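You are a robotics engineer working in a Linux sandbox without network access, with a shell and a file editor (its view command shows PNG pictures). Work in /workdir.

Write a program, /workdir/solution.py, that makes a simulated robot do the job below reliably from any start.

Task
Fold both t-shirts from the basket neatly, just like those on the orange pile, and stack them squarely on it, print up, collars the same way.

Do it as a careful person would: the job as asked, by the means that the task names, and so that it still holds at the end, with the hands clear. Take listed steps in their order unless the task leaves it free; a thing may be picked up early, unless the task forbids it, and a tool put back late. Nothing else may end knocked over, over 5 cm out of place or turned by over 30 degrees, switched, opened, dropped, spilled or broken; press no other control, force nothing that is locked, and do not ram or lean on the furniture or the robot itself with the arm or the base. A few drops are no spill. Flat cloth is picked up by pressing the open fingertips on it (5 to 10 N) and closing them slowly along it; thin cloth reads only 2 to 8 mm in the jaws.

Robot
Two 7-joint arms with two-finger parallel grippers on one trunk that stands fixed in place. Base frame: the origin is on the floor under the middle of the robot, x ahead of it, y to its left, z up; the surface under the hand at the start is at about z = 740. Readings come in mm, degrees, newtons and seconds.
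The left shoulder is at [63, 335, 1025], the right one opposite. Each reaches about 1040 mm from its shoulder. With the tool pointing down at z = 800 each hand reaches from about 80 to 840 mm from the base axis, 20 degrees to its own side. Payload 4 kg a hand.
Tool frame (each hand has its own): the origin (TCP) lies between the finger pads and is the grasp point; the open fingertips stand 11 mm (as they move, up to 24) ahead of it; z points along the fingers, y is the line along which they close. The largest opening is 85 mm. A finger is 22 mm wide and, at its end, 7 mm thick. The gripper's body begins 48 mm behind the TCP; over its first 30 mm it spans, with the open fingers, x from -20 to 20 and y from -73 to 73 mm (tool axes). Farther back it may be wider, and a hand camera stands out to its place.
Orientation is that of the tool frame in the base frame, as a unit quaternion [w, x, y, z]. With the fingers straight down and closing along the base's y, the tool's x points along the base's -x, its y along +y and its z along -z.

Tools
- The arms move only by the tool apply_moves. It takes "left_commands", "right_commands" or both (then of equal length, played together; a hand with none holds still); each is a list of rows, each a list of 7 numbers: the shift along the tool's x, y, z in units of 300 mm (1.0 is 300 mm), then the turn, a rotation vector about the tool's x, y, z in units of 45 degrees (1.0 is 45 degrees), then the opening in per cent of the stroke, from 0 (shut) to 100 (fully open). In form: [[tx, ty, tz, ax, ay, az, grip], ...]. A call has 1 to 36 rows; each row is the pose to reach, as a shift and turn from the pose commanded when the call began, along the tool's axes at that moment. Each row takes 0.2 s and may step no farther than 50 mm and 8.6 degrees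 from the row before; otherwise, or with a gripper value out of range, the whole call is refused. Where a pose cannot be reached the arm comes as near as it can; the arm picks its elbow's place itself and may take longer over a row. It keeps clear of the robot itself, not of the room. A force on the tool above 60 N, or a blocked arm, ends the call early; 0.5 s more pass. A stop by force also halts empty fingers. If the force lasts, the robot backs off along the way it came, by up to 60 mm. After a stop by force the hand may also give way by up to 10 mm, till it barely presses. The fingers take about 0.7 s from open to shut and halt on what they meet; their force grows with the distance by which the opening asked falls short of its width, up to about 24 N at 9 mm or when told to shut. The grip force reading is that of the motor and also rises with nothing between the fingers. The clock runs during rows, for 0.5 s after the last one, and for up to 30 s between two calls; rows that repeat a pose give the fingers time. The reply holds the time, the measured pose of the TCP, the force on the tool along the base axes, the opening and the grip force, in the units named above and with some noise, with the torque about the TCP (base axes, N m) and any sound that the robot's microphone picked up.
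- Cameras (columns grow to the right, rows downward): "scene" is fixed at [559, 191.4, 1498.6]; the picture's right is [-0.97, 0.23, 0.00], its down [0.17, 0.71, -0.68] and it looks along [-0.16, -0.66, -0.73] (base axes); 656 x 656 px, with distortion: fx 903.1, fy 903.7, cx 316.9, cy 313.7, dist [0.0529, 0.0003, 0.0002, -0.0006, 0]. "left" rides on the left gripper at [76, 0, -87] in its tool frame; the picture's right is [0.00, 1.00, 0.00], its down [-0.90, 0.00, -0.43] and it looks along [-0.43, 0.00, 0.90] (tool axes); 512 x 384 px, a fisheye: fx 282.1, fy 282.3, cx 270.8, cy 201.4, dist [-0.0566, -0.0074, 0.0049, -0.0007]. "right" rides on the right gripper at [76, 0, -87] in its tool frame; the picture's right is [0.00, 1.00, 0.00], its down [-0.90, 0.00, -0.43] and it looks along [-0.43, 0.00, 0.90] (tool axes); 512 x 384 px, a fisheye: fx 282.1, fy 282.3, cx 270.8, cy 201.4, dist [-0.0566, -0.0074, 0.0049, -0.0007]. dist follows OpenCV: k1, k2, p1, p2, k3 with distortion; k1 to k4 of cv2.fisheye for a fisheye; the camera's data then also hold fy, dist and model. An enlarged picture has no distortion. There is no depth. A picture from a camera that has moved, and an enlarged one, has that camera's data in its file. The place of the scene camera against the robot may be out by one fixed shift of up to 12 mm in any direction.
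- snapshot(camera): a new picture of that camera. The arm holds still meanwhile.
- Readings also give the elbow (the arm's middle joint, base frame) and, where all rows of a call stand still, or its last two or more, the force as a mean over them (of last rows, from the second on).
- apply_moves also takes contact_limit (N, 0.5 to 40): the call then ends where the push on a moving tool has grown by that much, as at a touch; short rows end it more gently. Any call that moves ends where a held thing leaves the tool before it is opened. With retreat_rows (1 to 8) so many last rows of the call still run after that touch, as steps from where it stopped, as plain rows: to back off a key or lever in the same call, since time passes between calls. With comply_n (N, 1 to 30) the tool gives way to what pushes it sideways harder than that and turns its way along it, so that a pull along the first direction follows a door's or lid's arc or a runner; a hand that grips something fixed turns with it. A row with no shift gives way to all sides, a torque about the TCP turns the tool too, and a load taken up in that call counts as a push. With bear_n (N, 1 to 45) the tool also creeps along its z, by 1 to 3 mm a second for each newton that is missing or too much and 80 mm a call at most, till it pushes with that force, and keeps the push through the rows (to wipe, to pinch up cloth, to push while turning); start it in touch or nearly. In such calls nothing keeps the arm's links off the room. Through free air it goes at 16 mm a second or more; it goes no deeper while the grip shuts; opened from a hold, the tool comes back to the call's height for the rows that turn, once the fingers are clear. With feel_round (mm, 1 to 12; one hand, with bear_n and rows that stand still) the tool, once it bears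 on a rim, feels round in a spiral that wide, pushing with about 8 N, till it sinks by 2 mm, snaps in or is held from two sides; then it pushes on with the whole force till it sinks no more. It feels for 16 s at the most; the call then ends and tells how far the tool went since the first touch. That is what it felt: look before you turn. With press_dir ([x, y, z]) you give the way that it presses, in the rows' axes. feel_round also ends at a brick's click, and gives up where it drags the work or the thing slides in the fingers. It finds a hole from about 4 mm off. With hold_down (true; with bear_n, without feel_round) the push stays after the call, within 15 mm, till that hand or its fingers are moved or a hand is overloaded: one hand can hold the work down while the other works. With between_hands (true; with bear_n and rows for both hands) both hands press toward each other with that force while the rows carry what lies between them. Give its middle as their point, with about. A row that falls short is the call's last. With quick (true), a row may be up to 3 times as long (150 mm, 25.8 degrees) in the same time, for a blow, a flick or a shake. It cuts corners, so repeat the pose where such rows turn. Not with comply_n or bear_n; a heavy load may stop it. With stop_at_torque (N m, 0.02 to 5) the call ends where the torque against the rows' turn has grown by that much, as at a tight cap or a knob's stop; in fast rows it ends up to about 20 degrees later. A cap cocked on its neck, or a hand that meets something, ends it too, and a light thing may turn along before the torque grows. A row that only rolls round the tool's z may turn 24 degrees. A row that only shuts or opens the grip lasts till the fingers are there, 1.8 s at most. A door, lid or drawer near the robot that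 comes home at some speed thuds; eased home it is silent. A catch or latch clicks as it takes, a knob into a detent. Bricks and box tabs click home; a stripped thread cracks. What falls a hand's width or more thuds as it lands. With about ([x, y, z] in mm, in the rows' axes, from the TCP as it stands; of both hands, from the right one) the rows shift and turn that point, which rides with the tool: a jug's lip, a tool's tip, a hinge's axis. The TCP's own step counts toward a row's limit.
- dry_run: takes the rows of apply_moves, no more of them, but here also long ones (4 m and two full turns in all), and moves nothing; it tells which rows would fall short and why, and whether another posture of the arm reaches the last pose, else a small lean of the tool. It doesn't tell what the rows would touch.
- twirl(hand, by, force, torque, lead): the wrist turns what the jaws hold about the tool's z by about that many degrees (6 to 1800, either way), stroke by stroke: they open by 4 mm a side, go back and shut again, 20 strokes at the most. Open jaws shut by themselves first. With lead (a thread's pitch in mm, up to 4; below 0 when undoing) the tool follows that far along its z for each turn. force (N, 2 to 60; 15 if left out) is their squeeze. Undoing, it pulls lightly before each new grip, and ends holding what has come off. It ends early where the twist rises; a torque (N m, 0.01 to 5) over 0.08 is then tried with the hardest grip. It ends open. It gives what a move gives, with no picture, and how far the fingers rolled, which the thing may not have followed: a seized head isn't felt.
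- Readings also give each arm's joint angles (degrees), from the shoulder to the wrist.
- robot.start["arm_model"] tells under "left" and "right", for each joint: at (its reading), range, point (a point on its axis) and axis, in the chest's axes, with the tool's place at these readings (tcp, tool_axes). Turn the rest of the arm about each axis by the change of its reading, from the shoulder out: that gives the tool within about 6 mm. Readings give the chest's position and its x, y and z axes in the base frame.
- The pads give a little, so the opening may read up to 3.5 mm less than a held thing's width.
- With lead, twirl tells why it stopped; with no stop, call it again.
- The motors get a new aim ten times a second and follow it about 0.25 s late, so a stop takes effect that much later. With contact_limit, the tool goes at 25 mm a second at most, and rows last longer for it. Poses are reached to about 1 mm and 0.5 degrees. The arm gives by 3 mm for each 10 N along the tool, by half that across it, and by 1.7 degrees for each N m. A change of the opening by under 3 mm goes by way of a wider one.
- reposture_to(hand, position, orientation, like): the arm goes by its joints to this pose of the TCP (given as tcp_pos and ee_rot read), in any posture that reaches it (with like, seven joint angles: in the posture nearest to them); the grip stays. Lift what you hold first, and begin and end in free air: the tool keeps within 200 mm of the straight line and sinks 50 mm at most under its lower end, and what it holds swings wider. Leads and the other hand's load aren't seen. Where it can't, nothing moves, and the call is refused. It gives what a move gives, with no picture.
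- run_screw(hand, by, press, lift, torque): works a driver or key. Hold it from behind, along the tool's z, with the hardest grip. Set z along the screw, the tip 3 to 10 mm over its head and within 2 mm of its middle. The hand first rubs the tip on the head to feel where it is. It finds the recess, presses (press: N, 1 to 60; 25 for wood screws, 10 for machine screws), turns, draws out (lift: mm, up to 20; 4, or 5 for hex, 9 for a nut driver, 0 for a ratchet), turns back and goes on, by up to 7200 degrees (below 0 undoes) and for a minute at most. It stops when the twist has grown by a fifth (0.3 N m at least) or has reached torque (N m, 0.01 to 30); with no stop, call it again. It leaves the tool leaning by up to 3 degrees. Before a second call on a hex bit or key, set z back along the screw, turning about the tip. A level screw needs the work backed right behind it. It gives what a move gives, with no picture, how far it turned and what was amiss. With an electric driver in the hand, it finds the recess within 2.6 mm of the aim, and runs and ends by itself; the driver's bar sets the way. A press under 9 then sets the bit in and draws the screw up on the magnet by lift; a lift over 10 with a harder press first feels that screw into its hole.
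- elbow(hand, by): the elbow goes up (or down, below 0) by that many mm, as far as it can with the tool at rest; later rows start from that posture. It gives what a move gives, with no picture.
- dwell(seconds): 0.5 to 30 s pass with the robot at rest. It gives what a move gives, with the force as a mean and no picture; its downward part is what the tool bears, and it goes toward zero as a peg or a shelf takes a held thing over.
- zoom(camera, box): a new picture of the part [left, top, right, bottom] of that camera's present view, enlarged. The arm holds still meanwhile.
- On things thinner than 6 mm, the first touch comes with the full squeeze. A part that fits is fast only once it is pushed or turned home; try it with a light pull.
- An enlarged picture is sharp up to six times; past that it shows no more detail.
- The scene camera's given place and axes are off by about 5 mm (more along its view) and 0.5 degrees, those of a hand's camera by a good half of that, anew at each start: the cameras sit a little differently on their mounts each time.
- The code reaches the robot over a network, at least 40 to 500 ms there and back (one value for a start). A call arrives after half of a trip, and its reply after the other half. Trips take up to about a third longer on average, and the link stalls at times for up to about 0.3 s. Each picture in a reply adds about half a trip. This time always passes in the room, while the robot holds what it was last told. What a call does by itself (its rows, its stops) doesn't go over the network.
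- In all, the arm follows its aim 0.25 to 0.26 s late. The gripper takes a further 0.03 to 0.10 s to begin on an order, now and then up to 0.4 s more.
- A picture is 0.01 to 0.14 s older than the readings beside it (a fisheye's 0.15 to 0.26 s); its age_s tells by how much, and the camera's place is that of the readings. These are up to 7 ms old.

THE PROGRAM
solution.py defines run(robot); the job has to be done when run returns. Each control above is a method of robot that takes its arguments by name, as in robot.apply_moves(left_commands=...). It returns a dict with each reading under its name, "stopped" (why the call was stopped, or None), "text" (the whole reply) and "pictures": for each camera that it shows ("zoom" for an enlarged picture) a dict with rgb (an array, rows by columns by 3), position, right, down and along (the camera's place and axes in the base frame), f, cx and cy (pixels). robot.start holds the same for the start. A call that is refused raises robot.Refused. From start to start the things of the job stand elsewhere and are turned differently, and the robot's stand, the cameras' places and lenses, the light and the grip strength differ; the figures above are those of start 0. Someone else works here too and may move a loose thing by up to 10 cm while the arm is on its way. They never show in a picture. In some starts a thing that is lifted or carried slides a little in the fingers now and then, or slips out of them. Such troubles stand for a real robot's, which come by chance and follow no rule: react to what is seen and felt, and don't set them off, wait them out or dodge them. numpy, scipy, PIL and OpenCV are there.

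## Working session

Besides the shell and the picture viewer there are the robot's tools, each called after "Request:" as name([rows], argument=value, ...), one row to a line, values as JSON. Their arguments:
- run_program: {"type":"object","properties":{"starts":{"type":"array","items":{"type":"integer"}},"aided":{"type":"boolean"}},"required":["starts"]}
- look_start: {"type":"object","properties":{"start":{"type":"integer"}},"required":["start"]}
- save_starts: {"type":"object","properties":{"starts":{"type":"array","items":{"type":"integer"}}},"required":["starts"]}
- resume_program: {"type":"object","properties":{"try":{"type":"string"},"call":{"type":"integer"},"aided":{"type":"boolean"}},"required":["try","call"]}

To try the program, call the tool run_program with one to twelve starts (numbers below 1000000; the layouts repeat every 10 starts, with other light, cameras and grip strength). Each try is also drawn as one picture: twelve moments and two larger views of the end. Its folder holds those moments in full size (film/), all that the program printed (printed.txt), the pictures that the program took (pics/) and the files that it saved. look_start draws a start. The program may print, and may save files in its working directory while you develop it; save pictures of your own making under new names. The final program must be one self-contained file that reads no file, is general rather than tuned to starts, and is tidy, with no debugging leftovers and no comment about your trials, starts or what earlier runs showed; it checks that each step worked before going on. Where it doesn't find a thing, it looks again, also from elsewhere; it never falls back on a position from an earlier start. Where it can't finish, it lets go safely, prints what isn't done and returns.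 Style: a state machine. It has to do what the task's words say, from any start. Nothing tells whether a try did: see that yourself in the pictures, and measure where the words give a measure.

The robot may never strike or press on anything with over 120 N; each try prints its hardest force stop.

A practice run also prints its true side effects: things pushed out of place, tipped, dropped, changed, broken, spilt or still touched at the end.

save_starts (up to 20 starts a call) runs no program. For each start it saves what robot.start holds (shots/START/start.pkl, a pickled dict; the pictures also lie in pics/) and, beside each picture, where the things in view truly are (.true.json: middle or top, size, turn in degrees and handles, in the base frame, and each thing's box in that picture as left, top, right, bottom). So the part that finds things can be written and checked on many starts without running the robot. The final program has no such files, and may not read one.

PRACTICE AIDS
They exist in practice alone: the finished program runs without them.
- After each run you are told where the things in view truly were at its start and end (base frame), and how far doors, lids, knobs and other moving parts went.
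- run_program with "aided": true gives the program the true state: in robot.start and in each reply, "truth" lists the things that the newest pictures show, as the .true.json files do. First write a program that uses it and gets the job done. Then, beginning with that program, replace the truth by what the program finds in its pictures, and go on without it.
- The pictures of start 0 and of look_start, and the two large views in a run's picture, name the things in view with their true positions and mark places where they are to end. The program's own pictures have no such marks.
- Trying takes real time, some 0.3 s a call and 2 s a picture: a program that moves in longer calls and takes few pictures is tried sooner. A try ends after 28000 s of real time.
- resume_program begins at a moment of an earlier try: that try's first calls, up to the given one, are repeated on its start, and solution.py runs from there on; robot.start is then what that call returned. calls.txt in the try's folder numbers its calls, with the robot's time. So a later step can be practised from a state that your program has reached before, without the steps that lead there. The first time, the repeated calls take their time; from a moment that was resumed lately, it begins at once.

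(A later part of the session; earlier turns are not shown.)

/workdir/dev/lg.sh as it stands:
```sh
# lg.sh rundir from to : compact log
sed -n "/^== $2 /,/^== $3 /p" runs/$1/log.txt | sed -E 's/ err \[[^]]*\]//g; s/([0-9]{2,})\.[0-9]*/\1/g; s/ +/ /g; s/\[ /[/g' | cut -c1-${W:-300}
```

```bash
cd /workdir && cat src/c_job.py | head -330
```

```text
# ---------------------------------------------------------------- the job

SHIRTS = 2
MOST_STEPS = 220
LONG_ENOUGH = 400.0             # a shirt drawn out this long has two corners for its ends
ALL_LAYERS = 3.8                # the least opening of jaws that hold all layers of a folded shirt
NEAREST = 230.0                 # the least x to which the hands draw a shirt
MOST_CROSSING = 24.0            # how far the line between the hands may be turned past straight ahead
LOOSE, ONE_SIDE, STRIP, BUNDLE, LIFTED, PLACED = range(6)       # how far the work on a shirt has come


def nearest_yaw(yaw, wanted):
    return yaw + wrap(wanted - yaw, 180)


def swing_round(grips, frame, hang, z):
    """Poses that lift two grips to z and bring them side by side to `hang`, across and along in a frame."""
    span = grips["left"].spot - grips["right"].spot
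    middle = grips["right"].spot + span / 2
    first, last = (wrap(angle - 90) + 90 for angle in (heading(span), heading(frame.way(hang[0], 0))))
    paths = {hand: [] for hand in grips}
    for height, way, share in ((0.2, 0.0, 0.0), (0.5, 0.2, 0.5), (1.0, 0.6, 0.9), (1.0, 1.0, 1.0)):
        centre = middle + way * (frame.world([0, hang[1]]) - middle)
        half = unit(first + share * (last - first)) * ((1 - way) * length(span) / 2 + way * hang[0])
        for hand, grip in grips.items():
            yaw = grip.shut()[3]
            turn = nearest_yaw(yaw + last - first, hang[2]) - yaw
            paths[hand].append(pose(centre + SIDE[hand] * half, TABLE + height * (z - TABLE), yaw + share * turn))
    return paths


class Job:
    """A state machine: each state is a method that returns the next one."""

    def __init__(self, robot):
        self.robot = robot
        self.room = Room()
        self.arms = Arms(robot, self.room)
        self.stacked = 0
        self.stage = LOOSE
        self.last = None        # the last step that pinched the shirt
        self.held = []          # where the hands last had the shirt, or missed it
        self.tails = []         # the edge that hung lowest each time it was laid out
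        self.misses = self.vain_looks = self.retakes = 0
        self.choices = iter(())
        self.sighting = self.shirt = self.hold = None

    def run(self):
        state = self.survey
        for self.step in range(MOST_STEPS):  #D
            log(f"== {self.step} {state.__name__} t={self.arms.reply['time_s']:.0f} real={time.time() - T0:.0f}")  #D
            if dev_stop(self, state): return  #D
            try: state = state()  #D
            except OutOfReach: TRACE[-1] = f"({TRACE[-1]})"; state = next(self.choices, self.look_again)  #D
            except (Setback, self.robot.Refused) as trouble: log("SETBACK", trouble); TRACE.append(f"!{trouble}"); state = self.recover  #D
            if state is None: return  #D
        for steps_left in range(MOST_STEPS, 0, -1):
            try:
                state = state() if steps_left > 3 else self.finish()
            except OutOfReach:
                state = next(self.choices, self.look_again)
            except (Setback, self.robot.Refused):
                state = self.recover
            if state is None:
                return

    # ------------------------------------------------------------ helpers

    def look_down(self, hand, xy, z=1090.0, lean=15.0):
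        """Takes a picture with the hand's camera over a point."""
        goal = pose(np.array(xy) - [45, 0], z + 50 * self.vain_looks, 0, (lean, 0), OPEN)
        self.arms.travel({hand: ease({hand: [goal]}, self.room)[0][hand][0]})
        return self.picture(hand)

    def picture(self, hand):
        return dev_truth(self.robot.snapshot(camera=hand))["pictures"][hand]  #D
        return self.robot.snapshot(camera=hand)["pictures"][hand]

    def glance(self, frame, edge, z, limit):
        """Finds an edge near its expected place, past the cloth that both hands hold. Gives its frame, or None."""
        view = View([self.picture(hand) for hand in HANDS], z)
        for region in view.cloths():
            sighting = Sighting(view, region, ~view.seen)
            found = sighting.refine(frame, edge)
            log("  glance", sighting.share(found, edge, 11), frame.local(found.world(edge[:, :2].mean(0))) - edge[:, :2].mean(0), found.angle - frame.angle); sketch(f"g{self.step:02d}.png", sighting, None, found.world(edge[::2, :2]), "glance")  #D
            if sighting.share(found, edge, 11) > 0.6 and length((found.world(edge[:, :2]) - frame.world(edge[:, :2])).mean(0)) < limit:
                return found
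        return None

    def park(self, *hands):
        places = {"left": 430.0, "right": max(-380.0, self.room.wall() + 200)}
        self.arms.travel({hand: pose((430, places[hand]), 1050, 0, (10, 0), OPEN) for hand in hands})

    def take(self, step, plans):
        """Pinches by the first of the plans, unless a later one is much easier for the arms.

        A plan is the grips, the paths that follow and a note. Gives the eased paths and that note.
        """
        tried = []
        for rank, (grips, paths, note) in zip(range(8), plans):
            paths, worst = fit_paths({hand: [grip.opened(), *paths[hand]] for hand, grip in grips.items()}, self.room)
            hardness = worst + max(0, *(length(path[0, 4:6]) - 34 for path in paths.values())) / 6
            log("  plan", round(hardness, 1), round(worst, 1), note, {h: (g.spot.round(), round(g.out), paths[h][0, 3:6].round()) for h, g in grips.items()})  #D
            if hardness < 3:
                tried.append((hardness + 0.3 * rank, grips, paths, note))
            if hardness < 1:
                break
        if not tried:
            raise OutOfReach()
        _, grips, paths, note = min(tried, key=itemgetter(0))
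        if self.sighting: sketch(f"s{self.seen_at:02d}.png", self.sighting, self.shirt, [g.spot for g in grips.values()], f"{self.step} {TRACE[-1]}")  #D
        self.held, self.misses = [grip.spot for grip in grips.values()], self.misses + 1
        self.park(*(hand for hand in HANDS if hand not in grips))
        self.arms.pinch(grips, paths)
        self.last, self.misses, self.vain_looks = step, 0, 0
        return {hand: path[1:] for hand, path in paths.items()}, note

    def carry(self, paths, part=slice(None), **options):
        self.arms.follow({hand: path[part] for hand, path in paths.items()}, **options)
        self.arms.check_hold(paths)

    def let_go(self, ways, width=40.0, brush=0.0):
        self.held = [self.arms.aim[hand][:2] for hand in ways]
        self.arms.release(ways, width, brush)
        return self.inspect

    def edge_grip(self, hand, edge, way, width=36.0, floor=TABLE):
        """A grip just inside an edge that faces `way`, deeper after a miss.

        It is turned as far as it takes to keep the fingers clear, and level where the hand must lean to reach.
        """
        width += 10 * min(self.misses, 2)
        middle = edge - (width / 2 - 6) * unit(way)
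        reach = middle - SHOULDER[hand][:2]
        lean = unit(heading(reach)) * max(0, length(reach) - 695) / 5.5

        def cost(turn):
            knuckles = middle + np.outer([-1, 1], unit(way + turn)) * (width / 2 + 15)
            clear = min(self.room.gap(np.c_[knuckles, [TABLE + 40] * 2]).min(), 32)
            return abs(turn) / 6 - clear + 2 * max(0, abs(lean @ unit(way + turn)) - 6)

        out = way + min(range(-90, 91, 5), key=cost)
        return Grip(middle - width / 2 * unit(out), out, width, floor)

    def tip_grip(self, hand, region, tip, floor=TABLE):
        return self.edge_grip(hand, tip, region.pointing(tip), 38, floor)

    def drag_plan(self, hand, grip, centre, height, angles):
        """Hangs the shirt from one grip and lays it down the lane, toward the robot."""
        needs = [(0, -25, 30, 6), (60, 20, 25, 10), (-60, 20, 25, 10), (110, 150, 20, 25), (-110, 150, 20, 25),
                 (130, 330, 20, 25), (-130, 330, 20, 25), (0, 500, 80, 20)]
        handles = [("right", (0, 0)), ("left", (0, 470)), (hand, (0, 0)), (hand, (0, 490))]
        frame = self.room.places(needs, handles, angles)[0][1]
        first, top = grip.shut(90), TABLE + height
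        yaw = nearest_yaw(first[3], frame.angle + 90)
        over = (grip.spot + centre) / 2
        path = [first, pose(over, TABLE + 300, first[3]), pose(centre, top, first[3]),
                pose(frame.world([0, 440]), top - 15, yaw), pose(frame.world([0, 510]), TABLE + 490, yaw),
                pose(frame.world([0, 470]), TABLE + 400, yaw), pose(frame.world([0, 80]), TABLE + 50, yaw),
                pose(frame.origin, TABLE + 18, yaw, frame.way(0, 15))]
        return {hand: grip}, {hand: path}, frame

    # ------------------------------------------------------------ states that look

    def survey(self):
        """Finds the basket, the pile and the table's edge."""
        arms, room = self.arms, self.room
        arms.follow({"left": [np.r_[420, 250, 1080, arms.aim["left"][3:6], OPEN]],
                     "right": [np.r_[max(arms.aim["right"][0], 380), -300, 1080, arms.aim["right"][3:6], OPEN]]})
        for shift in np.array([(0, 0), (-100, -80), (80, 100)]):
            arms.travel({"left": pose(shift + (460, 270), 1180, 0, (18, 0), OPEN),
                         "right": pose(shift + (500, -120), 1190, 0, (20, 0), OPEN)})
            lane = [self.picture("right")]
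            room.see_basket(lane)
            if room.basket is not None and room.see_pile([self.picture("left")]):
                room.see_edge(lane)
                return self.inspect
        print("The basket or the pile was not found.")
        return None

    def look_again(self):
        """Nothing was found that can be done: looks once more, from higher up."""
        self.vain_looks += 1
        return self.survey if self.vain_looks < 3 else self.finish

    def inspect(self):
        """Looks over the table and picks the step that suits the shirt as it lies."""
        room = self.room
        if self.arms.aim["right"][1] > room.lane() + 40:
            self.park("right")
        room.see_pile([self.look_down("left", room.pile.origin + [20, 0])])
        pictures = [self.look_down("right", (room.edge + x, room.lane()), lean=lean) for x, lean in ((150, 14), (430, 22))]
        room.see_basket(pictures)
        view = View([*pictures, self.look_down("left", (room.edge + 430, room.lane() + 310), lean=22)], TABLE + 6)
        unknown, free = room.hidden(view), ~room.hidden(view, 45) & (room.clearance(MAP) > 20)
        cloths = [region for region in view.cloths(~unknown) if (region.mask & free).any()]
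        if not cloths:
            self.sighting = None  #D
            self.choices = iter([self.check_pile if self.stage >= LIFTED else self.fetch])
        else:
            self.sighting = Sighting(view, cloths[0], unknown)
            sketch(f"s{self.step:02d}.png", self.sighting, None, [], f"{self.step}"); self.seen_at = self.step  #D
            self.choices = itertools.chain(self.foldings(), self.unfoldings())
        return next(self.choices)

    def foldings(self):
        """The step that follows the folds begun, if the shirt has the shape that they should give it."""
        sighting = self.sighting
        if self.misses > 2:
            return
        if self.stage >= BUNDLE and 26000 < sighting.region.area < 52000:
            yield self.stack
        if self.stage >= STRIP:
            frame, size = fit_box(sighting.outline, self.shirt.angle)
            straight = np.mean(np.abs(box_distance(frame.local(sighting.outline), size)) < 10)
            log("  strip", frame, size, straight)  #D
            if straight > 0.8 and abs(size[0] - 2 * CREASE) < 22 and abs(size[1] - SHIRT_LENGTH) < 30:
                self.shirt = Frame(frame.world([0, -size[1] / 2]), frame.angle)
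                yield self.fold_in_half
        if self.stage >= ONE_SIDE:
            self.shirt = sighting.refine(self.shirt, ONE_SIDE_FOLDED)
            log("  one side", self.shirt, sighting.share(self.shirt, ONE_SIDE_FOLDED, 11))  #D
            if sighting.share(self.shirt, ONE_SIDE_FOLDED, 11) > 0.75:
                yield self.fold_second_side

    def unfoldings(self):
        """The steps that make use of the edges that lie in the open, the best first."""
        sighting, share = self.sighting, self.sighting.share
        self.stage = LOOSE
        if self.misses > 2:
            yield self.draw_out
        hem = sighting.hem()
        tops = [(sighting.match(edge), edge) for edge in (np.vstack([SHOULDERS, sleeve]) for sleeve in SLEEVES)]
        top, top_edge = max(tops, key=lambda entry: share(*entry))
        self.shirt = max((sighting.refine(frame, FLAT) for frame in (hem, top) if frame), key=lambda frame: share(frame, FLAT))
        body = share(self.shirt, BODY)
        sleeves = min(share(self.shirt, sleeve, 14) for sleeve in SLEEVES)  #D
        log("  hem", hem, "top", top, share(top, top_edge), "body", body, "sleeves", sleeves, "long", length(np.diff(sighting.ends(), axis=0)))  #D
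        if body > 0.88 - 0.02 * min(len(self.tails), 6) and abs(wrap(self.shirt.angle - 180)) < 45:
            if not sighting.shows_print(self.shirt.world([0, 260]), 90):
                yield self.fold_first_side

        holds = []
        if hem and not (self.last == self.spread and self.tails[-1] == SHIRT_LENGTH):
            holds.append(sighting.hold_by_hem(hem))
        if share(top, top_edge) > 0.775 or body > 0.75:
            holds.append(sighting.hold_by_shoulders(self.shirt if body > 0.75 else top))
        holds = [hold for hold in holds if all(sighting.region(spot - 15 * unit(way)) < 0 for spot, way in hold.places)]
        log("  holds", holds)  #D
        for self.hold in holds:
            yield self.spread
        if self.last != self.turn_aside:
            for self.hold in reversed(holds):
                yield self.turn_aside
        if self.last != self.stretch and length(np.subtract(*sighting.ends())) > LONG_ENOUGH:
            yield self.stretch
        yield self.draw_out

    # ------------------------------------------------------------ states that unfold

    def fetch(self):
        """Takes a shirt out of the basket by a part that sticks out."""
        room = self.room
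        pictures = [self.look_down("right", room.basket.world([-70, along])) for along in (110, -110)]
        room.see_basket(pictures)
        cloths = View(pictures, TABLE + 12).cloths(room.from_basket(MAP) < 0)
        if not cloths:
            return self.look_again

        def remoteness(points):
            return length(points - room.basket.origin) / 600 + sum(length(points - spot) < 60 for spot in self.held)

        cloth = min(cloths, key=lambda region: remoteness(region.centre))
        self.stage, self.tails, self.last = LOOSE, [], None
        return self.drag(self.fetch, (self.drag_plan("right", self.tip_grip("right", cloth, tip, TABLE + 4), cloth.centre, 580, (0, 10))
                                      for tip in cloth.tips(remoteness)))

    def draw_out(self):
        """Hangs the shirt from the tip farthest from the last hold; its lowest point is then a corner."""
        region = self.sighting.region

        def dullness(points):
            apart = np.min([length(points - spot) for spot in self.held or [region.centre]], axis=0)
            return (self.sighting.unknown(points) < 8) + (self.room.clearance(points) < 10) - apart / 800

        return self.drag(self.draw_out, (self.drag_plan(hand, self.tip_grip(hand, region, tip), region.centre, 540, (10, 20, 30))
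                                         for tip in region.tips(dullness)
                                         for hand in sorted(HANDS, key=lambda hand: length(tip - SHOULDER[hand][:2]))))

    def drag(self, step, plans):
        paths, frame = self.take(step, plans)
        self.carry(paths, step=46)
        return self.let_go({hand: frame.way(0, -1) for hand in paths})

    def stretch(self):
        """Holds the shirt taut by two opposite corners and lays it down with only that one crease."""
        ends = [(end, self.sighting.region.pointing(end)) for end in self.sighting.ends()]
        return self.lay_sideways(self.stretch, ends, 250, 320, (105, 110, 115))

    def turn_aside(self):
        """Lays the open edge along the lane, where the hands can change ends and so turn the shirt over."""
        return self.lay_sideways(self.turn_aside, self.hold.places, 165 if self.hold.tail == 0 else 143, 260, (90, 95))

    def lay_sideways(self, step, places, widest, drop, angles):
        """Hangs the shirt from two places, draws them apart till it is taut and lays it down toward the left."""
        needs = [(side * across, along, clear, slack) for side in (1, -1) for across, along, clear, slack in
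                 ((widest + 10, 0, 25, 8), (215, 20, 40, 15), (110, 15, 20, 15), (40, 50, 10, 30), (180, -200, 15, 20), (150, -drop, 40, 15))]
        handles = [("left", (widest - 15, 0)), ("right", (15 - widest, 0)), ("left", (widest - 50, -200)), ("right", (50, -270))]
        frame = self.room.places(needs, handles, angles)[0][1]
        places = sorted(places, key=lambda place: -place[0] @ unit(70))
        grips = {hand: self.edge_grip(hand, *place) for hand, place in zip(HANDS, places)}
        half = length(grips["left"].spot - grips["right"].spot) / 2 - 5
        paths = swing_round(grips, frame, (half, 120 - drop, frame.angle), TABLE + 380)
        for hand, path in paths.items():
            path += [pose(frame.world([SIDE[hand] * half, along]), TABLE + z, path[-1][3])
                     for along, z in ((-drop, drop), (-50, 50), (0, 18))]
            for step_pose in path[1:]:
                step_pose[4:6] = frame.way(-SIDE[hand] * 10, 0)
        paths, _ = self.take(step, [(grips, paths, frame)])
        self.carry(paths, slice(4), step=46)

        apart = {hand: np.r_[frame.way(SIDE[hand], 0), np.zeros(5)] for hand in HANDS}
        self.carry({hand: [path[3] + (widest - half) * apart[hand]] for hand, path in paths.items()}, step=3, contact_limit=3)
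        gained = length(self.arms.aim["left"][:2] - self.arms.aim["right"][:2]) / 2 - 4 - half
        log("  stretched", half, gained)  #D
        self.carry(ease({hand: path[4:] + gained * apart[hand] for hand, path in paths.items()}, self.room)[0])
        return self.let_go({hand: apart[hand][:2] for hand in HANDS})

    def spread(self):
        """Hangs the shirt from an open edge and lays it flat, print down and collar toward the robot."""
```

```bash
cd /workdir && cat src/c_job.py | tail -n +331
```

```text
        hold, tail = self.hold, self.hold.tail
        grips = {hand: self.edge_grip(hand, *place, 33) for hand, place in zip(HANDS, hold.places[::-1 if hold.print_up else 1])}
        span = grips["left"].spot - grips["right"].spot
        log("  span", heading(span), length(span))  #D
        if abs(wrap(heading(span) - 90)) > 90 + MOST_CROSSING:
            raise OutOfReach()
        half = min(length(span) / 2 + 6, 160 if tail == 0 else 139)
        drop, way = abs(hold.along - tail), np.sign(hold.along - tail)

        def plan(frame):
            paths = swing_round(grips, frame, (half, tail + way * 40, frame.angle + 90), TABLE + drop + 80)
            for hand, path in paths.items():
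                side, yaw = SIDE[hand], path[-1][3]
                path += [pose(frame.world([side * half, tail + way * gone]), TABLE + z, yaw - side * way * toe, frame.way(-side * 10, -way * back))
                         for gone, z, toe, back in ((-30, drop + 35, 0, 0), (10, drop - 25, 0, 0), (drop - 50, 50, 15, 15), (drop, 17, 25, 25))]
            return grips, paths, frame

        needs = [(side * across, along, clear, slack) for side in (1, -1) for across, along, clear, slack in
                 ((160, 0, 20, 8), (185, 45, 25, 8), (160, 150, 15, 8), (197, 244, 8, 12), (240, 324, 10, 14),
                  (178, 350, 34, 4), (205, 390, 20, 12), (110, 405, 15, 12), (55, SHIRT_LENGTH, 25, 8))]
        handles = [(hand, (side * across, along)) for hand, side in SIDE.items()
                   for across, along in ((130, 36), (172, 350), (-172, 330), (-130, 130))]
        places = self.room.places(needs, handles, range(165, 201, 5))
        places.sort(key=lambda place: place[0] + ((place[1].angle - 180) / 20)**2)
        paths, frame = self.take(self.spread, (plan(frame) for _, frame in places[:3]))
        self.tails.append(tail)
        self.carry(paths, slice(5))
        self.carry(paths, slice(5, None))
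        return self.let_go({hand: frame.way(0, way) for hand in HANDS})

    # ------------------------------------------------------------ states that fold

    def fold_first_side(self):
        self.stage = ONE_SIDE
        return self.fold_side("left", 10)

    def fold_second_side(self):
        self.stage = STRIP
        self.shirt = self.sighting.refine(self.shirt, BODY[BODY[:, 0] < CREASE - 15])
        return self.fold_side("right", 26)

    def fold_side(self, own, sleeve_slack):
        """Folds one side over the back, one hand on its sleeve and one on its hem corner.

        Each hand stops short of its mirror image by the slack that the round fold takes up.
        """
        frame, region, side = self.shirt, self.sighting.region, SIDE[own]
        normal, outward, down = frame.way(*SLEEVE_NORMAL * [side, 1]), frame.way(side, 0), frame.way(0, -1)
        top, to_cuff = frame.world(SLEEVE_TOP * [side, 1]), unit(heading(normal) - side * 90)
        spare = (region.edge_near(top - 18 * normal + 35 * to_cuff, to_cuff, 35) - top) @ to_cuff - 24
        sleeves = [region.edge_near(top + (spare - back) * to_cuff, normal, 24) for back in (0, 15, 30)]
        hem = frame.local(region.edge_near(frame.world([side * 125, 0]), down))[1]
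        corner = region.edge_near(frame.world([side * HALF_WIDTH, hem + 42]), outward)

        def plan(hands, sleeve):
            grips, paths = {hands[0]: self.edge_grip(hands[0], sleeve, heading(normal)),
                            hands[1]: self.edge_grip(hands[1], corner, heading(frame.way(side, 0.25)), 38)}, {}
            for hand, slack, lean in zip(hands, (sleeve_slack, 18), (35, 25)):
                first = grips[hand].shut(12)
                across, along = frame.local(first[:2])
                turn = wrap(2 * (frame.angle - grips[hand].out) - side * 90) - side * 90
                goal = frame.world([side * (2 * CREASE + slack) - across, along])
                last = pose(goal, TABLE + 20, first[3] + turn, lean * unit(grips[hand].out + turn))
                paths[hand] = arc(first, last, 0.8 * (side * across - CREASE) - 6)
            return grips, paths, {hand: unit(2 * frame.angle - grip.out) for hand, grip in grips.items()}

        paths, ways = self.take(self.fold_side, (plan(hands, sleeve) for hands in ((own, OTHER[own]), (OTHER[own], own))
                                                 for sleeve in sleeves))
        self.carry(paths)
        return self.let_go(ways)

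    def fold_in_half(self):
        """Draws the strip within easy reach and lays its collar end on its hem, which turns the print up."""
        strip, region, room = self.shirt, self.sighting.region, self.room
        tips = strip.local(region.outline)[:, 1].max()

        def corner_grip(side):
            """A grip on a corner of the collar end, farther in after a miss or close by the pile."""
            flank = region.edge_near(strip.world([side * CREASE, tips - 45]), strip.way(side, 0))
            for inset in range(0, 21, 4):
                end = region.edge_near(flank + strip.way(-side * (12 + inset + 4 * self.misses), 30), strip.way(0, 1))
                bite, out = 30 + 8 * self.misses, strip.angle - side * (15 - inset)
                if room.from_pile(end + 10 * unit(out)) > 23:
                    break
            return Grip(end - bite * unit(out), out, bite + 10, lean=15 * unit(out + side * 90), dip=4)

        grips = {hand: corner_grip(side) for hand, side in SIDE.items()}
        spots = {hand: strip.local(grip.spot) + [2 * SIDE[hand], 0] for hand, grip in grips.items()}
        middle = (spots["left"] + spots["right"]) * [0, 0.5]

        def towed(drag, veer):
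            """The cost of a drag and the frame that it ends in: the strip swings into line like a trailer."""
            angle = strip.angle + veer * (1 - np.exp(-drag / 265))
            frame = Frame(strip.world(middle) + drag * unit(strip.angle + veer) - middle[1] * unit(angle), angle)
            far = [length(frame.world([side * 165, 20]) - SHOULDER[hand][:2]) - 650 for hand, side in SIDE.items()]
            near = max(room.edge + 30 - frame.world([0, tips / 2])[0], NEAREST - frame.world(middle)[0])
            flanks = frame.world(list(itertools.product((125, -125), (20, 210, 330, 430))))
            tight = -np.minimum(room.from_basket(flanks), room.from_pile(flanks))
            return np.maximum([*far, *2 * tight, 4 * near], 0).sum() / 10 + drag / 100 + abs(veer) / 15, frame

        def landing(hand, frame):
            return frame.world(spots[hand] * [1, -1] + [0, tips - 3])

        def plan(frame):
            paths = {}
            for hand, grip in grips.items():
                first, side = grip.shut(25) + pose(strip.way(0, 6), 0, 0), SIDE[hand]
                drawn = pose(frame.world(spots[hand]), TABLE + 30, first[3] + frame.angle - strip.angle, frame.way(-side * 15, 20))
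                last = pose(landing(hand, frame), TABLE + 24, drawn[3], frame.way(-side * 15, 38))
                paths[hand] = [first, drawn, *arc(drawn, last, 110, 8)]
            return grips, paths, frame

        tows = [min((towed(drag, veer) for veer in range(-24, 25, 6)), key=itemgetter(0)) for drag in range(15, 256, 30)]
        paths, frame = self.take(self.fold_in_half, (plan(frame) for _, frame in sorted(tows, key=itemgetter(0))))
        self.stage = BUNDLE
        self.carry(paths, slice(7))
        hem = (self.glance(frame, HEM_END, TABLE + 6, 70) or frame).origin
        found = Frame(hem, heading(frame.world(middle) - hem))
        for hand, path in paths.items():
            path[7:, :2] += np.outer((0.7, 1, 1), landing(hand, found) - path[-1, :2])
        self.carry(ease({hand: path[6:] for hand, path in paths.items()}, room, "fixed")[0], slice(1, None))
        return self.let_go({hand: found.way(0, -1) for hand in HANDS}, 50, brush=22)

    # ------------------------------------------------------------ states that stack

    def stack(self):
        """Hangs the folded shirt from its open end and lays it on the pile, fold first."""
        room = self.room
        self.park("right")
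        if not room.see_pile([self.look_down("left", room.pile.origin + [20, 0])]):
            return self.look_again
        view = View([self.look_down("left", self.sighting.region.centre + [20, 0], 1060)], TABLE + 14)
        cloths = view.cloths(~room.hidden(view))
        found = cloths and find_folded(view, cloths[0])
        log("  bundle", found, found and box_distance(found[0].local(cloths[0].outline), FOLDED_SIZE).max())  #D
        if not found or box_distance(found[0].local(cloths[0].outline), FOLDED_SIZE).max() > 28:
            return next(self.choices)
        bundle, size, _ = found
        hang, carried = size[1] - 48, room.pile_top + size[1] + 15
        source, target = Frame(bundle.world([0, -size[1] / 2]), bundle.angle), Frame(room.pile.world([0, 10 - size[1] / 2]), room.pile.angle)

        def lay(frame, top):
            return [(frame, 15, carried, 0), (frame, 15, top + hang + 10, 0), (frame, 32, top + hang - 15, 0),
                    (frame, 0.62 * hang, top + 0.62 * hang, 10), (frame, hang - 15, top + 50, 20), (frame, hang, top + 20, 30)]

        def level_grip(hand):
            """Jaws that lean away miss the lowest layer: where the hand must lean to reach, they are turned toward the corner."""
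            for toe in range(0, 33, 4):
                out = source.angle + SIDE[hand] * toe
                grip = Grip(source.world([SIDE[hand] * (toe / 5 - 51), hang]), out, 60 + toe / 5, push=8,
                            lean=(20 + toe / 4) * unit(out - SIDE[hand] * 90), dip=5)
                if arm_shape(hand, grip.opened())[1] < REACH:
                    break
            return grip

        def poses(steps):
            return {hand: [pose(frame.world([source.local(grip.spot)[0] - 4 * SIDE[hand], along]), z,
                                grip.shut()[3] + frame.angle - source.angle, frame.way(SIDE[hand] * 15, -back))
                           for frame, along, z, back in steps] for hand, grip in grips.items()}

        grips = {hand: level_grip(hand) for hand in HANDS}
        lift = [(source, hang - 20, TABLE + 80, 0), (source, hang - 90, TABLE + 160, 0), (source, 20, carried, 0)]
        paths, _ = self.take(self.stack, [(grips, poses(lift + lay(target, room.pile_top)), target)])
        if min(map(self.arms.opening, HANDS)) < ALL_LAYERS and self.retakes < 2:
            self.retakes += 1
            return self.let_go({hand: source.way(0, 1) for hand in HANDS}, 60)
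        self.stage = LIFTED
        self.carry(paths, slice(3))
        self.carry(paths, slice(3, 4))
        pile = Frame(room.pile.world([0, FOLDED_SIZE[1] / 2 - SHIRT_LENGTH]), room.pile.angle)
        if self.glance(pile, COLLAR_END, room.pile_top, 35) is None and self.retakes < 2:
            self.retakes += 1
            back = poses(lay(source, TABLE))
            for hand, path in back.items():
                for step_pose in path:
                    step_pose[3] = paths[hand][0, 3]
            self.carry(ease(back, room)[0], step=30)
            return self.let_go({hand: source.way(0, 1) for hand in HANDS}, 60)
        self.carry(paths, slice(4, None), step=30)
        self.stage = PLACED
        self.let_go({hand: target.way(0, 1) for hand in HANDS}, 60)
        return self.check_pile

    def check_pile(self):
        room = self.room
        self.park("right")
        self.look_down("left", room.pile.origin + [20, 0]); self.robot.zoom(camera="left", box=[150, 30, 390, 270])  #D
        if not room.see_pile_grown([self.look_down("left", room.pile.origin + [20, 0])]):
            self.retakes += 1
            return self.take_off if self.retakes < 8 else self.finish
        if self.stage == PLACED:
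            self.stacked += 1
            room.pile_top += FOLDED_HEIGHT
        self.stage = LOOSE
        return self.inspect if self.stacked < SHIRTS else self.finish

    def take_off(self):
        """Draws a badly laid shirt off the pile, reaching no deeper than it takes to get hold of it."""
        pile = self.room.pile
        self.sighting = None  #D
        grip = Grip(pile.world([0, -30]), pile.angle, 60, self.room.pile_top + max(3, 19 - 8 * self.misses), push=0)
        return self.drag(self.take_off, [self.drag_plan("left", grip, pile.origin, 540, (10, 20, 30))])

    # ------------------------------------------------------------ states that let go

    def recover(self):
        self.finish()
        return self.survey if self.room.edge is None else self.inspect

    def finish(self):
        """Lays down what the hands still hold, over the free lane, and takes them clear."""
        arms, room = self.arms, self.room
        if room.edge is None:
            return
        holding = [hand for hand in HANDS if arms.holds(hand)]
        empty = [hand for hand in HANDS if hand not in holding]
        for hand in empty:
            here = arms.aim[hand]
            with contextlib.suppress(Setback):
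                arms.follow({hand: [np.r_[here[:2], max(here[2], HOVER), here[3:6], opening] for opening in (max(here[6], 20), OPEN)]})
        if holding and min(arms.aim[hand][2] for hand in holding) > TABLE + 100:
            shift = np.array([room.edge + 280, room.lane()]) - np.mean([arms.aim[hand][:2] for hand in holding], axis=0)
            with contextlib.suppress(Setback):
                self.park(*empty)
                arms.follow(ease({hand: [pose(arms.aim[hand][:2] + shift, z, arms.aim[hand][3]) for z in (arms.aim[hand][2], TABLE + 60)]
                                  for hand in holding}, room)[0])
        if holding:
            arms.release({hand: unit(arms.aim[hand][3] + 90) for hand in holding}, 30)
        self.park("right", "left")


def run(robot):
    job = Job(robot)
    job.run()
    print(" ".join(TRACE), f"t={job.arms.reply['time_s']:.0f} real={time.time() - T0:.0f}")  #D
    if job.stacked < SHIRTS:
        print(f"Not done: {SHIRTS - job.stacked} of {SHIRTS} shirts are not folded and stacked.")
TRACE = []  #D
def dev_truth(r):  #D
    for t in r.get("truth", []):  #D
        if "shirt" in t["name"]: print(r.get("time_s"), t, file=open("truth.txt", "a"))  #D
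    return r  #D
def dev_stop(job, state):  #D
    if state != job.inspect: TRACE.append(state.__name__.replace("fold_", "").replace("_side", "") + ("SH"[job.hold.tail > 0] + "^" * int(job.hold.print_up) if state in (job.spread, job.turn_aside) else ""))  #D
    return state not in (job.inspect, job.recover, job.check_pile, job.finish) and (time.time() - T0 > LIMIT or __import__("os").path.exists("/workdir/STOP"))  #D
LIMIT = 5400  #D
```

```bash
cd /workdir && W=300 sh dev/lg.sh 028_start67 28 32; cat dev/pick.py; N=6 python3 dev/pick.py 028:67:28,29,30,31
```

```text
== 28 inspect t=736 real=4142
 740: travel 3.7s/7 right [430 -324 1050 0. 10 0. 85] [1. 1. 0. 102 0. 68 -1.] [7.4, 0.5, 6.6, 101, 0.1, 67, -0.8] 
 744: travel 4.7s/4 left [330 248 1090 0. 15 0. 85 ] [24 -15 -0. 109 6. 73 -25] [25, -15, 1.5, 108, 6.6, 72, -24] 
 749: travel 4.9s/4 right [305 -32 1090 0. 14 0. 85 ] [61 4. 0. 92 13 78 -63] [51, 4.2, -9.9, 91, 13, 78, -63] 
 753: travel 3.7s/4 right [585 -32 1090 0. 22 0. 85 ] [37 26 0. 65 14 72 -39] [36, 25, 0.0, 64, 13, 71, -38] 
 basket 3.01 Frame(([464, -364]), angle=0)
 757: travel 3.5s/3 left [585 277 1090 0. 22 0. 85 ] [7. 13 0. 84 3. 61 -8.] [8.0, 12, 1.0, 84, 2.6, 61, -7.8] 
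 strip Frame(([617, 18]), angle=171) [174 424] 0.97
== 29 fold_in_half t=757 real=4172
 plan 1.1 1.1 Frame(([669, 17]), angle=180) {'left': (([452, 110]), 157, ([427, 4., -0.])), 'right': (([431, -15]), 187, ([277, 1., 28]))}
 plan 1.1 1.1 Frame(([701, 17 ]), angle=181) {'left': (([452, 110]), 157, ([427, 4., -0.])), 'right': (([431, -15]), 187, ([277, 1., 28]))}
 plan 1.1 1.1 Frame(([639, 19]), angle=181) {'left': (([452, 110]), 157, ([427, 4., -1.])), 'right': (([431, -15]), 187, ([277, 1., 28]))}
 plan 1.1 1.1 Frame(([613, 20]), angle=185) {'left': (([452, 110]), 157, ([427, 4., -1.])), 'right': (([431, -15]), 187, ([277, 1., 28]))}
 plan 1.1 1.1 Frame(([730, 13]), angle=179) {'left': (([452, 110]), 157, ([427, 4., -1.])), 'right': (([431, -15]), 187, ([277, 1., 28]))}
 plan 1.1 1.1 Frame(([759, 8.3]), angle=177) {'left': (([452, 110]), 157, ([427, 4., -0.])), 'right': (([431, -15]), 187, ([277, 1., 28]))}
 plan 1.1 1.1 Frame(([584 , 20]), angle=186) {'left': (([452, 110]), 157, ([427, 4., -0.])), 'right': (([431, -15]), 187, ([277, 1., 28]))}
 plan 1.1 1.1 Frame(([787, 1.6]), angle=175) {'left': (([452, 110]), 157, ([427, 4., -1.])), 'right': (([431, -15]), 187, ([277, 1., 28]))}
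 791: travel 34s/23 left [433 117 875 426 3.7 -0.5 40 ] [31 24 0. 106 2. 46 -99] [31, 23, 0.3, 106, 2.2, 46, -98] 
 795: travel 4.0s/4 right [411 -16 879 276 1. 27 40 ] [25 24 0. 114 -44 37 -73] [23, 24, -1.5, 114, -43, 36, -72] 
 797: 3 rows 2.2s/2 | l [433 118 804 426 3.8 -0.4] o 39 F [0. 0. -0.6] E [247 220 1388] d-5 | r [410 -16 808 276 1. 27] o 40 F [-0.2 0. -0.2] E [279 -264 1376] d-2
 800: 2 rows 3.3s/9 | l [433 117 747 426 3.8 -0.4] o 39 F [0.3 0.4 1.4] E [283 199 1358] d-2 | r [410 -15 752 276 1. 27] o 40 F [0.4 -0.1 -0.2] E [337 -273 1337] d3
 802: 3 rows 1.5s/11 | l [433 117 741 426 4. -0.4] o 39 F [-1.2 0. 2.6] E [287 195 1352] d-2 | r [410 -15 745 276 1. 27] o 40 F [0.5 -0.2 3.7] E [343 -277 1331] d1
 803: 2 rows 1.3s/10 | l [434 116 740 426 4.3 -0.5] o 40 F [-0.6 0.4 7.7] E [288 195 1351] d-1 | r [410 -15 745 276 0.9 27] o 40 F [-0.5 -0.6 5.5] E [343 -277 1331] d2
 804: 2 rows 1.3s/9 | l [434 116 740 426 4. -0.7] o 40 F [0. 0.2 6.2] E [288 197 1355] d1 | r [410 -15 745 276 0.9 27] o 40 F [0.5 -0.8 7.9] E [343 -277 1331] d3
 808: 9 rows 3.5s/28 | l [452 109 746 426 3.4 -0.6] o 2.8 F [-0.6 0.2 -0.4] E [294 198 1351] d1 | r [430 -15 752 276 1. 27] o 2.7 F [-0.3 -0.6 0.1] E [336 -266 1334] d-2
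 812: 16 rows 4.1s/39 | l [519 83 869 435 -24 -15] o 2.8 F [-0.4 -0.5 -0.1] E [393 279 1282] d-4 | r [522 -45 869 284 -24 18] o 2.7 F [0.3 1.4 -0.1] E [377 -224 1279] d-3
 glance 0.36 [291 483] 159
 glance 0.95 [-17 -6.7] 0.38
 816: 6 rows 3.7s/20 | l [634 69 763 435 -19 -19] o 2.8 F [0. -1.1 -0.1] E [457 269 1152] d-2 | r [633 -60 764 285 -19 21] o 2.7 F [-0.4 0.8 0.1] E [452 -239 1154] d-1
 819: 9 rows 3.5s/20 | l [688 67 874 435 -7.5 -23] o 85 F [0. 0. -0.5] E [433 286 1216] d2 | r [684 -60 875 284 -8.3 24] o 84 F [0.6 0. 0.3] E [425 -254 1220] d-0
== 30 inspect t=820 real=4389
 824: travel 4.5s/3 left [330 248 1090 0. 15 0. 85 ] [24 -15 -0. 109 6. 73 -25] [23, -15, 0.1, 108, 6.3, 72, -24] 
 828: travel 4.4s/3 right [305 -32 1090 0. 14 0. 85 ] [61 4. 0. 92 13 78 -63] [55, 4.0, -5.7, 91, 13, 78, -63] 
 832: travel 3.6s/2 right [585 -32 1090 0. 22 0. 85 ] [37 26 0. 65 14 72 -39] [37, 25, 1.5, 65, 12, 71, -38] 
 basket 3.03 Frame(([464, -364]), angle=0)
 835: travel 3.6s/2 left [585 277 1090 0. 22 0. 85 ] [7. 13 0. 84 3. 61 -8.] [8.3, 12, 1.4, 83, 2.6, 61, -7.5] 
== 31 stack t=836 real=4406
 840: travel 4.8s/4 right [430 -324 1050 0. 10 0. 85] [1. 1. 0. 102 0. 68 -1.] [8.6, 0.3, 7.7, 102, 0.2, 67, -0.9] 
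 843: travel 2.4s/2 left [330 248 1090 0. 15 0. 85 ] [24 -15 -0. 109 6. 73 -25] [24, -15, 1.3, 109, 6.4, 72, -24] 
 847: travel 4.8s/3 left [585 19 1060 0. 15 0. 85 ] [35 32 0. 58 9. 78 -36] [35, 32, 0.4, 57, 8.4, 78, -35] 
 bundle (Frame(([599, 8.8]), angle=-21), ([196, 201]), ([564, 24])) 33
 strip Frame(([607, 24]), angle=157) [214 199] 0.79
 one side Frame(([721, 31 ]), angle=156) 0.38
 hem None top Frame(([514, -273]), angle=52) 0.47 body 0.29 sleeves 0.0 long [304]
 holds []
== 32 draw_out t=848 real=4419
import sys,cv2,numpy as np,os
ims=[]
for a in sys.argv[1:]:
    r,s,k=a.split(':')
    for kk in k.split(','):
        im=cv2.imread(f'/workdir/runs/{r}_start{s}/s{int(kk):02d}.png')
        if im is None: im=np.zeros((430,570,3),'u1')
        o=(im[...,2].astype(int)-im[...,0]>60)&(im[...,2]>120)
        g=(im[...,1]==255)&(im[...,0]==0)&(im[...,2]==0)
        ys,xs=np.nonzero(g if g.any() else o); cy,cx=(int(ys.mean()),int(xs.mean())) if len(ys) else (200,280)
        p=cv2.copyMakeBorder(im,150,150,150,150,0)[cy+15:cy+285,cx:cx+300].copy(); cv2.putText(p,f'{r} {s} {kk}',(3,14),0,.45,(0,255,255)); ims.append(p)
N=int(os.environ.get('N',5))
while len(ims)%N: ims.append(ims[0]*0)
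cv2.imwrite('/workdir/view/a.png',np.vstack([np.hstack(ims[i:i+N]) for i in range(0,len(ims),N)]))[ WARN:0@0.013] global loadsave.cpp:275 findDecoder imread_('/workdir/runs/028_start67/s29.png'): can't open/read file: check file path/integrity
[ WARN:0@0.020] global loadsave.cpp:275 findDecoder imread_('/workdir/runs/028_start67/s31.png'): can't open/read file: check file path/integrity
```

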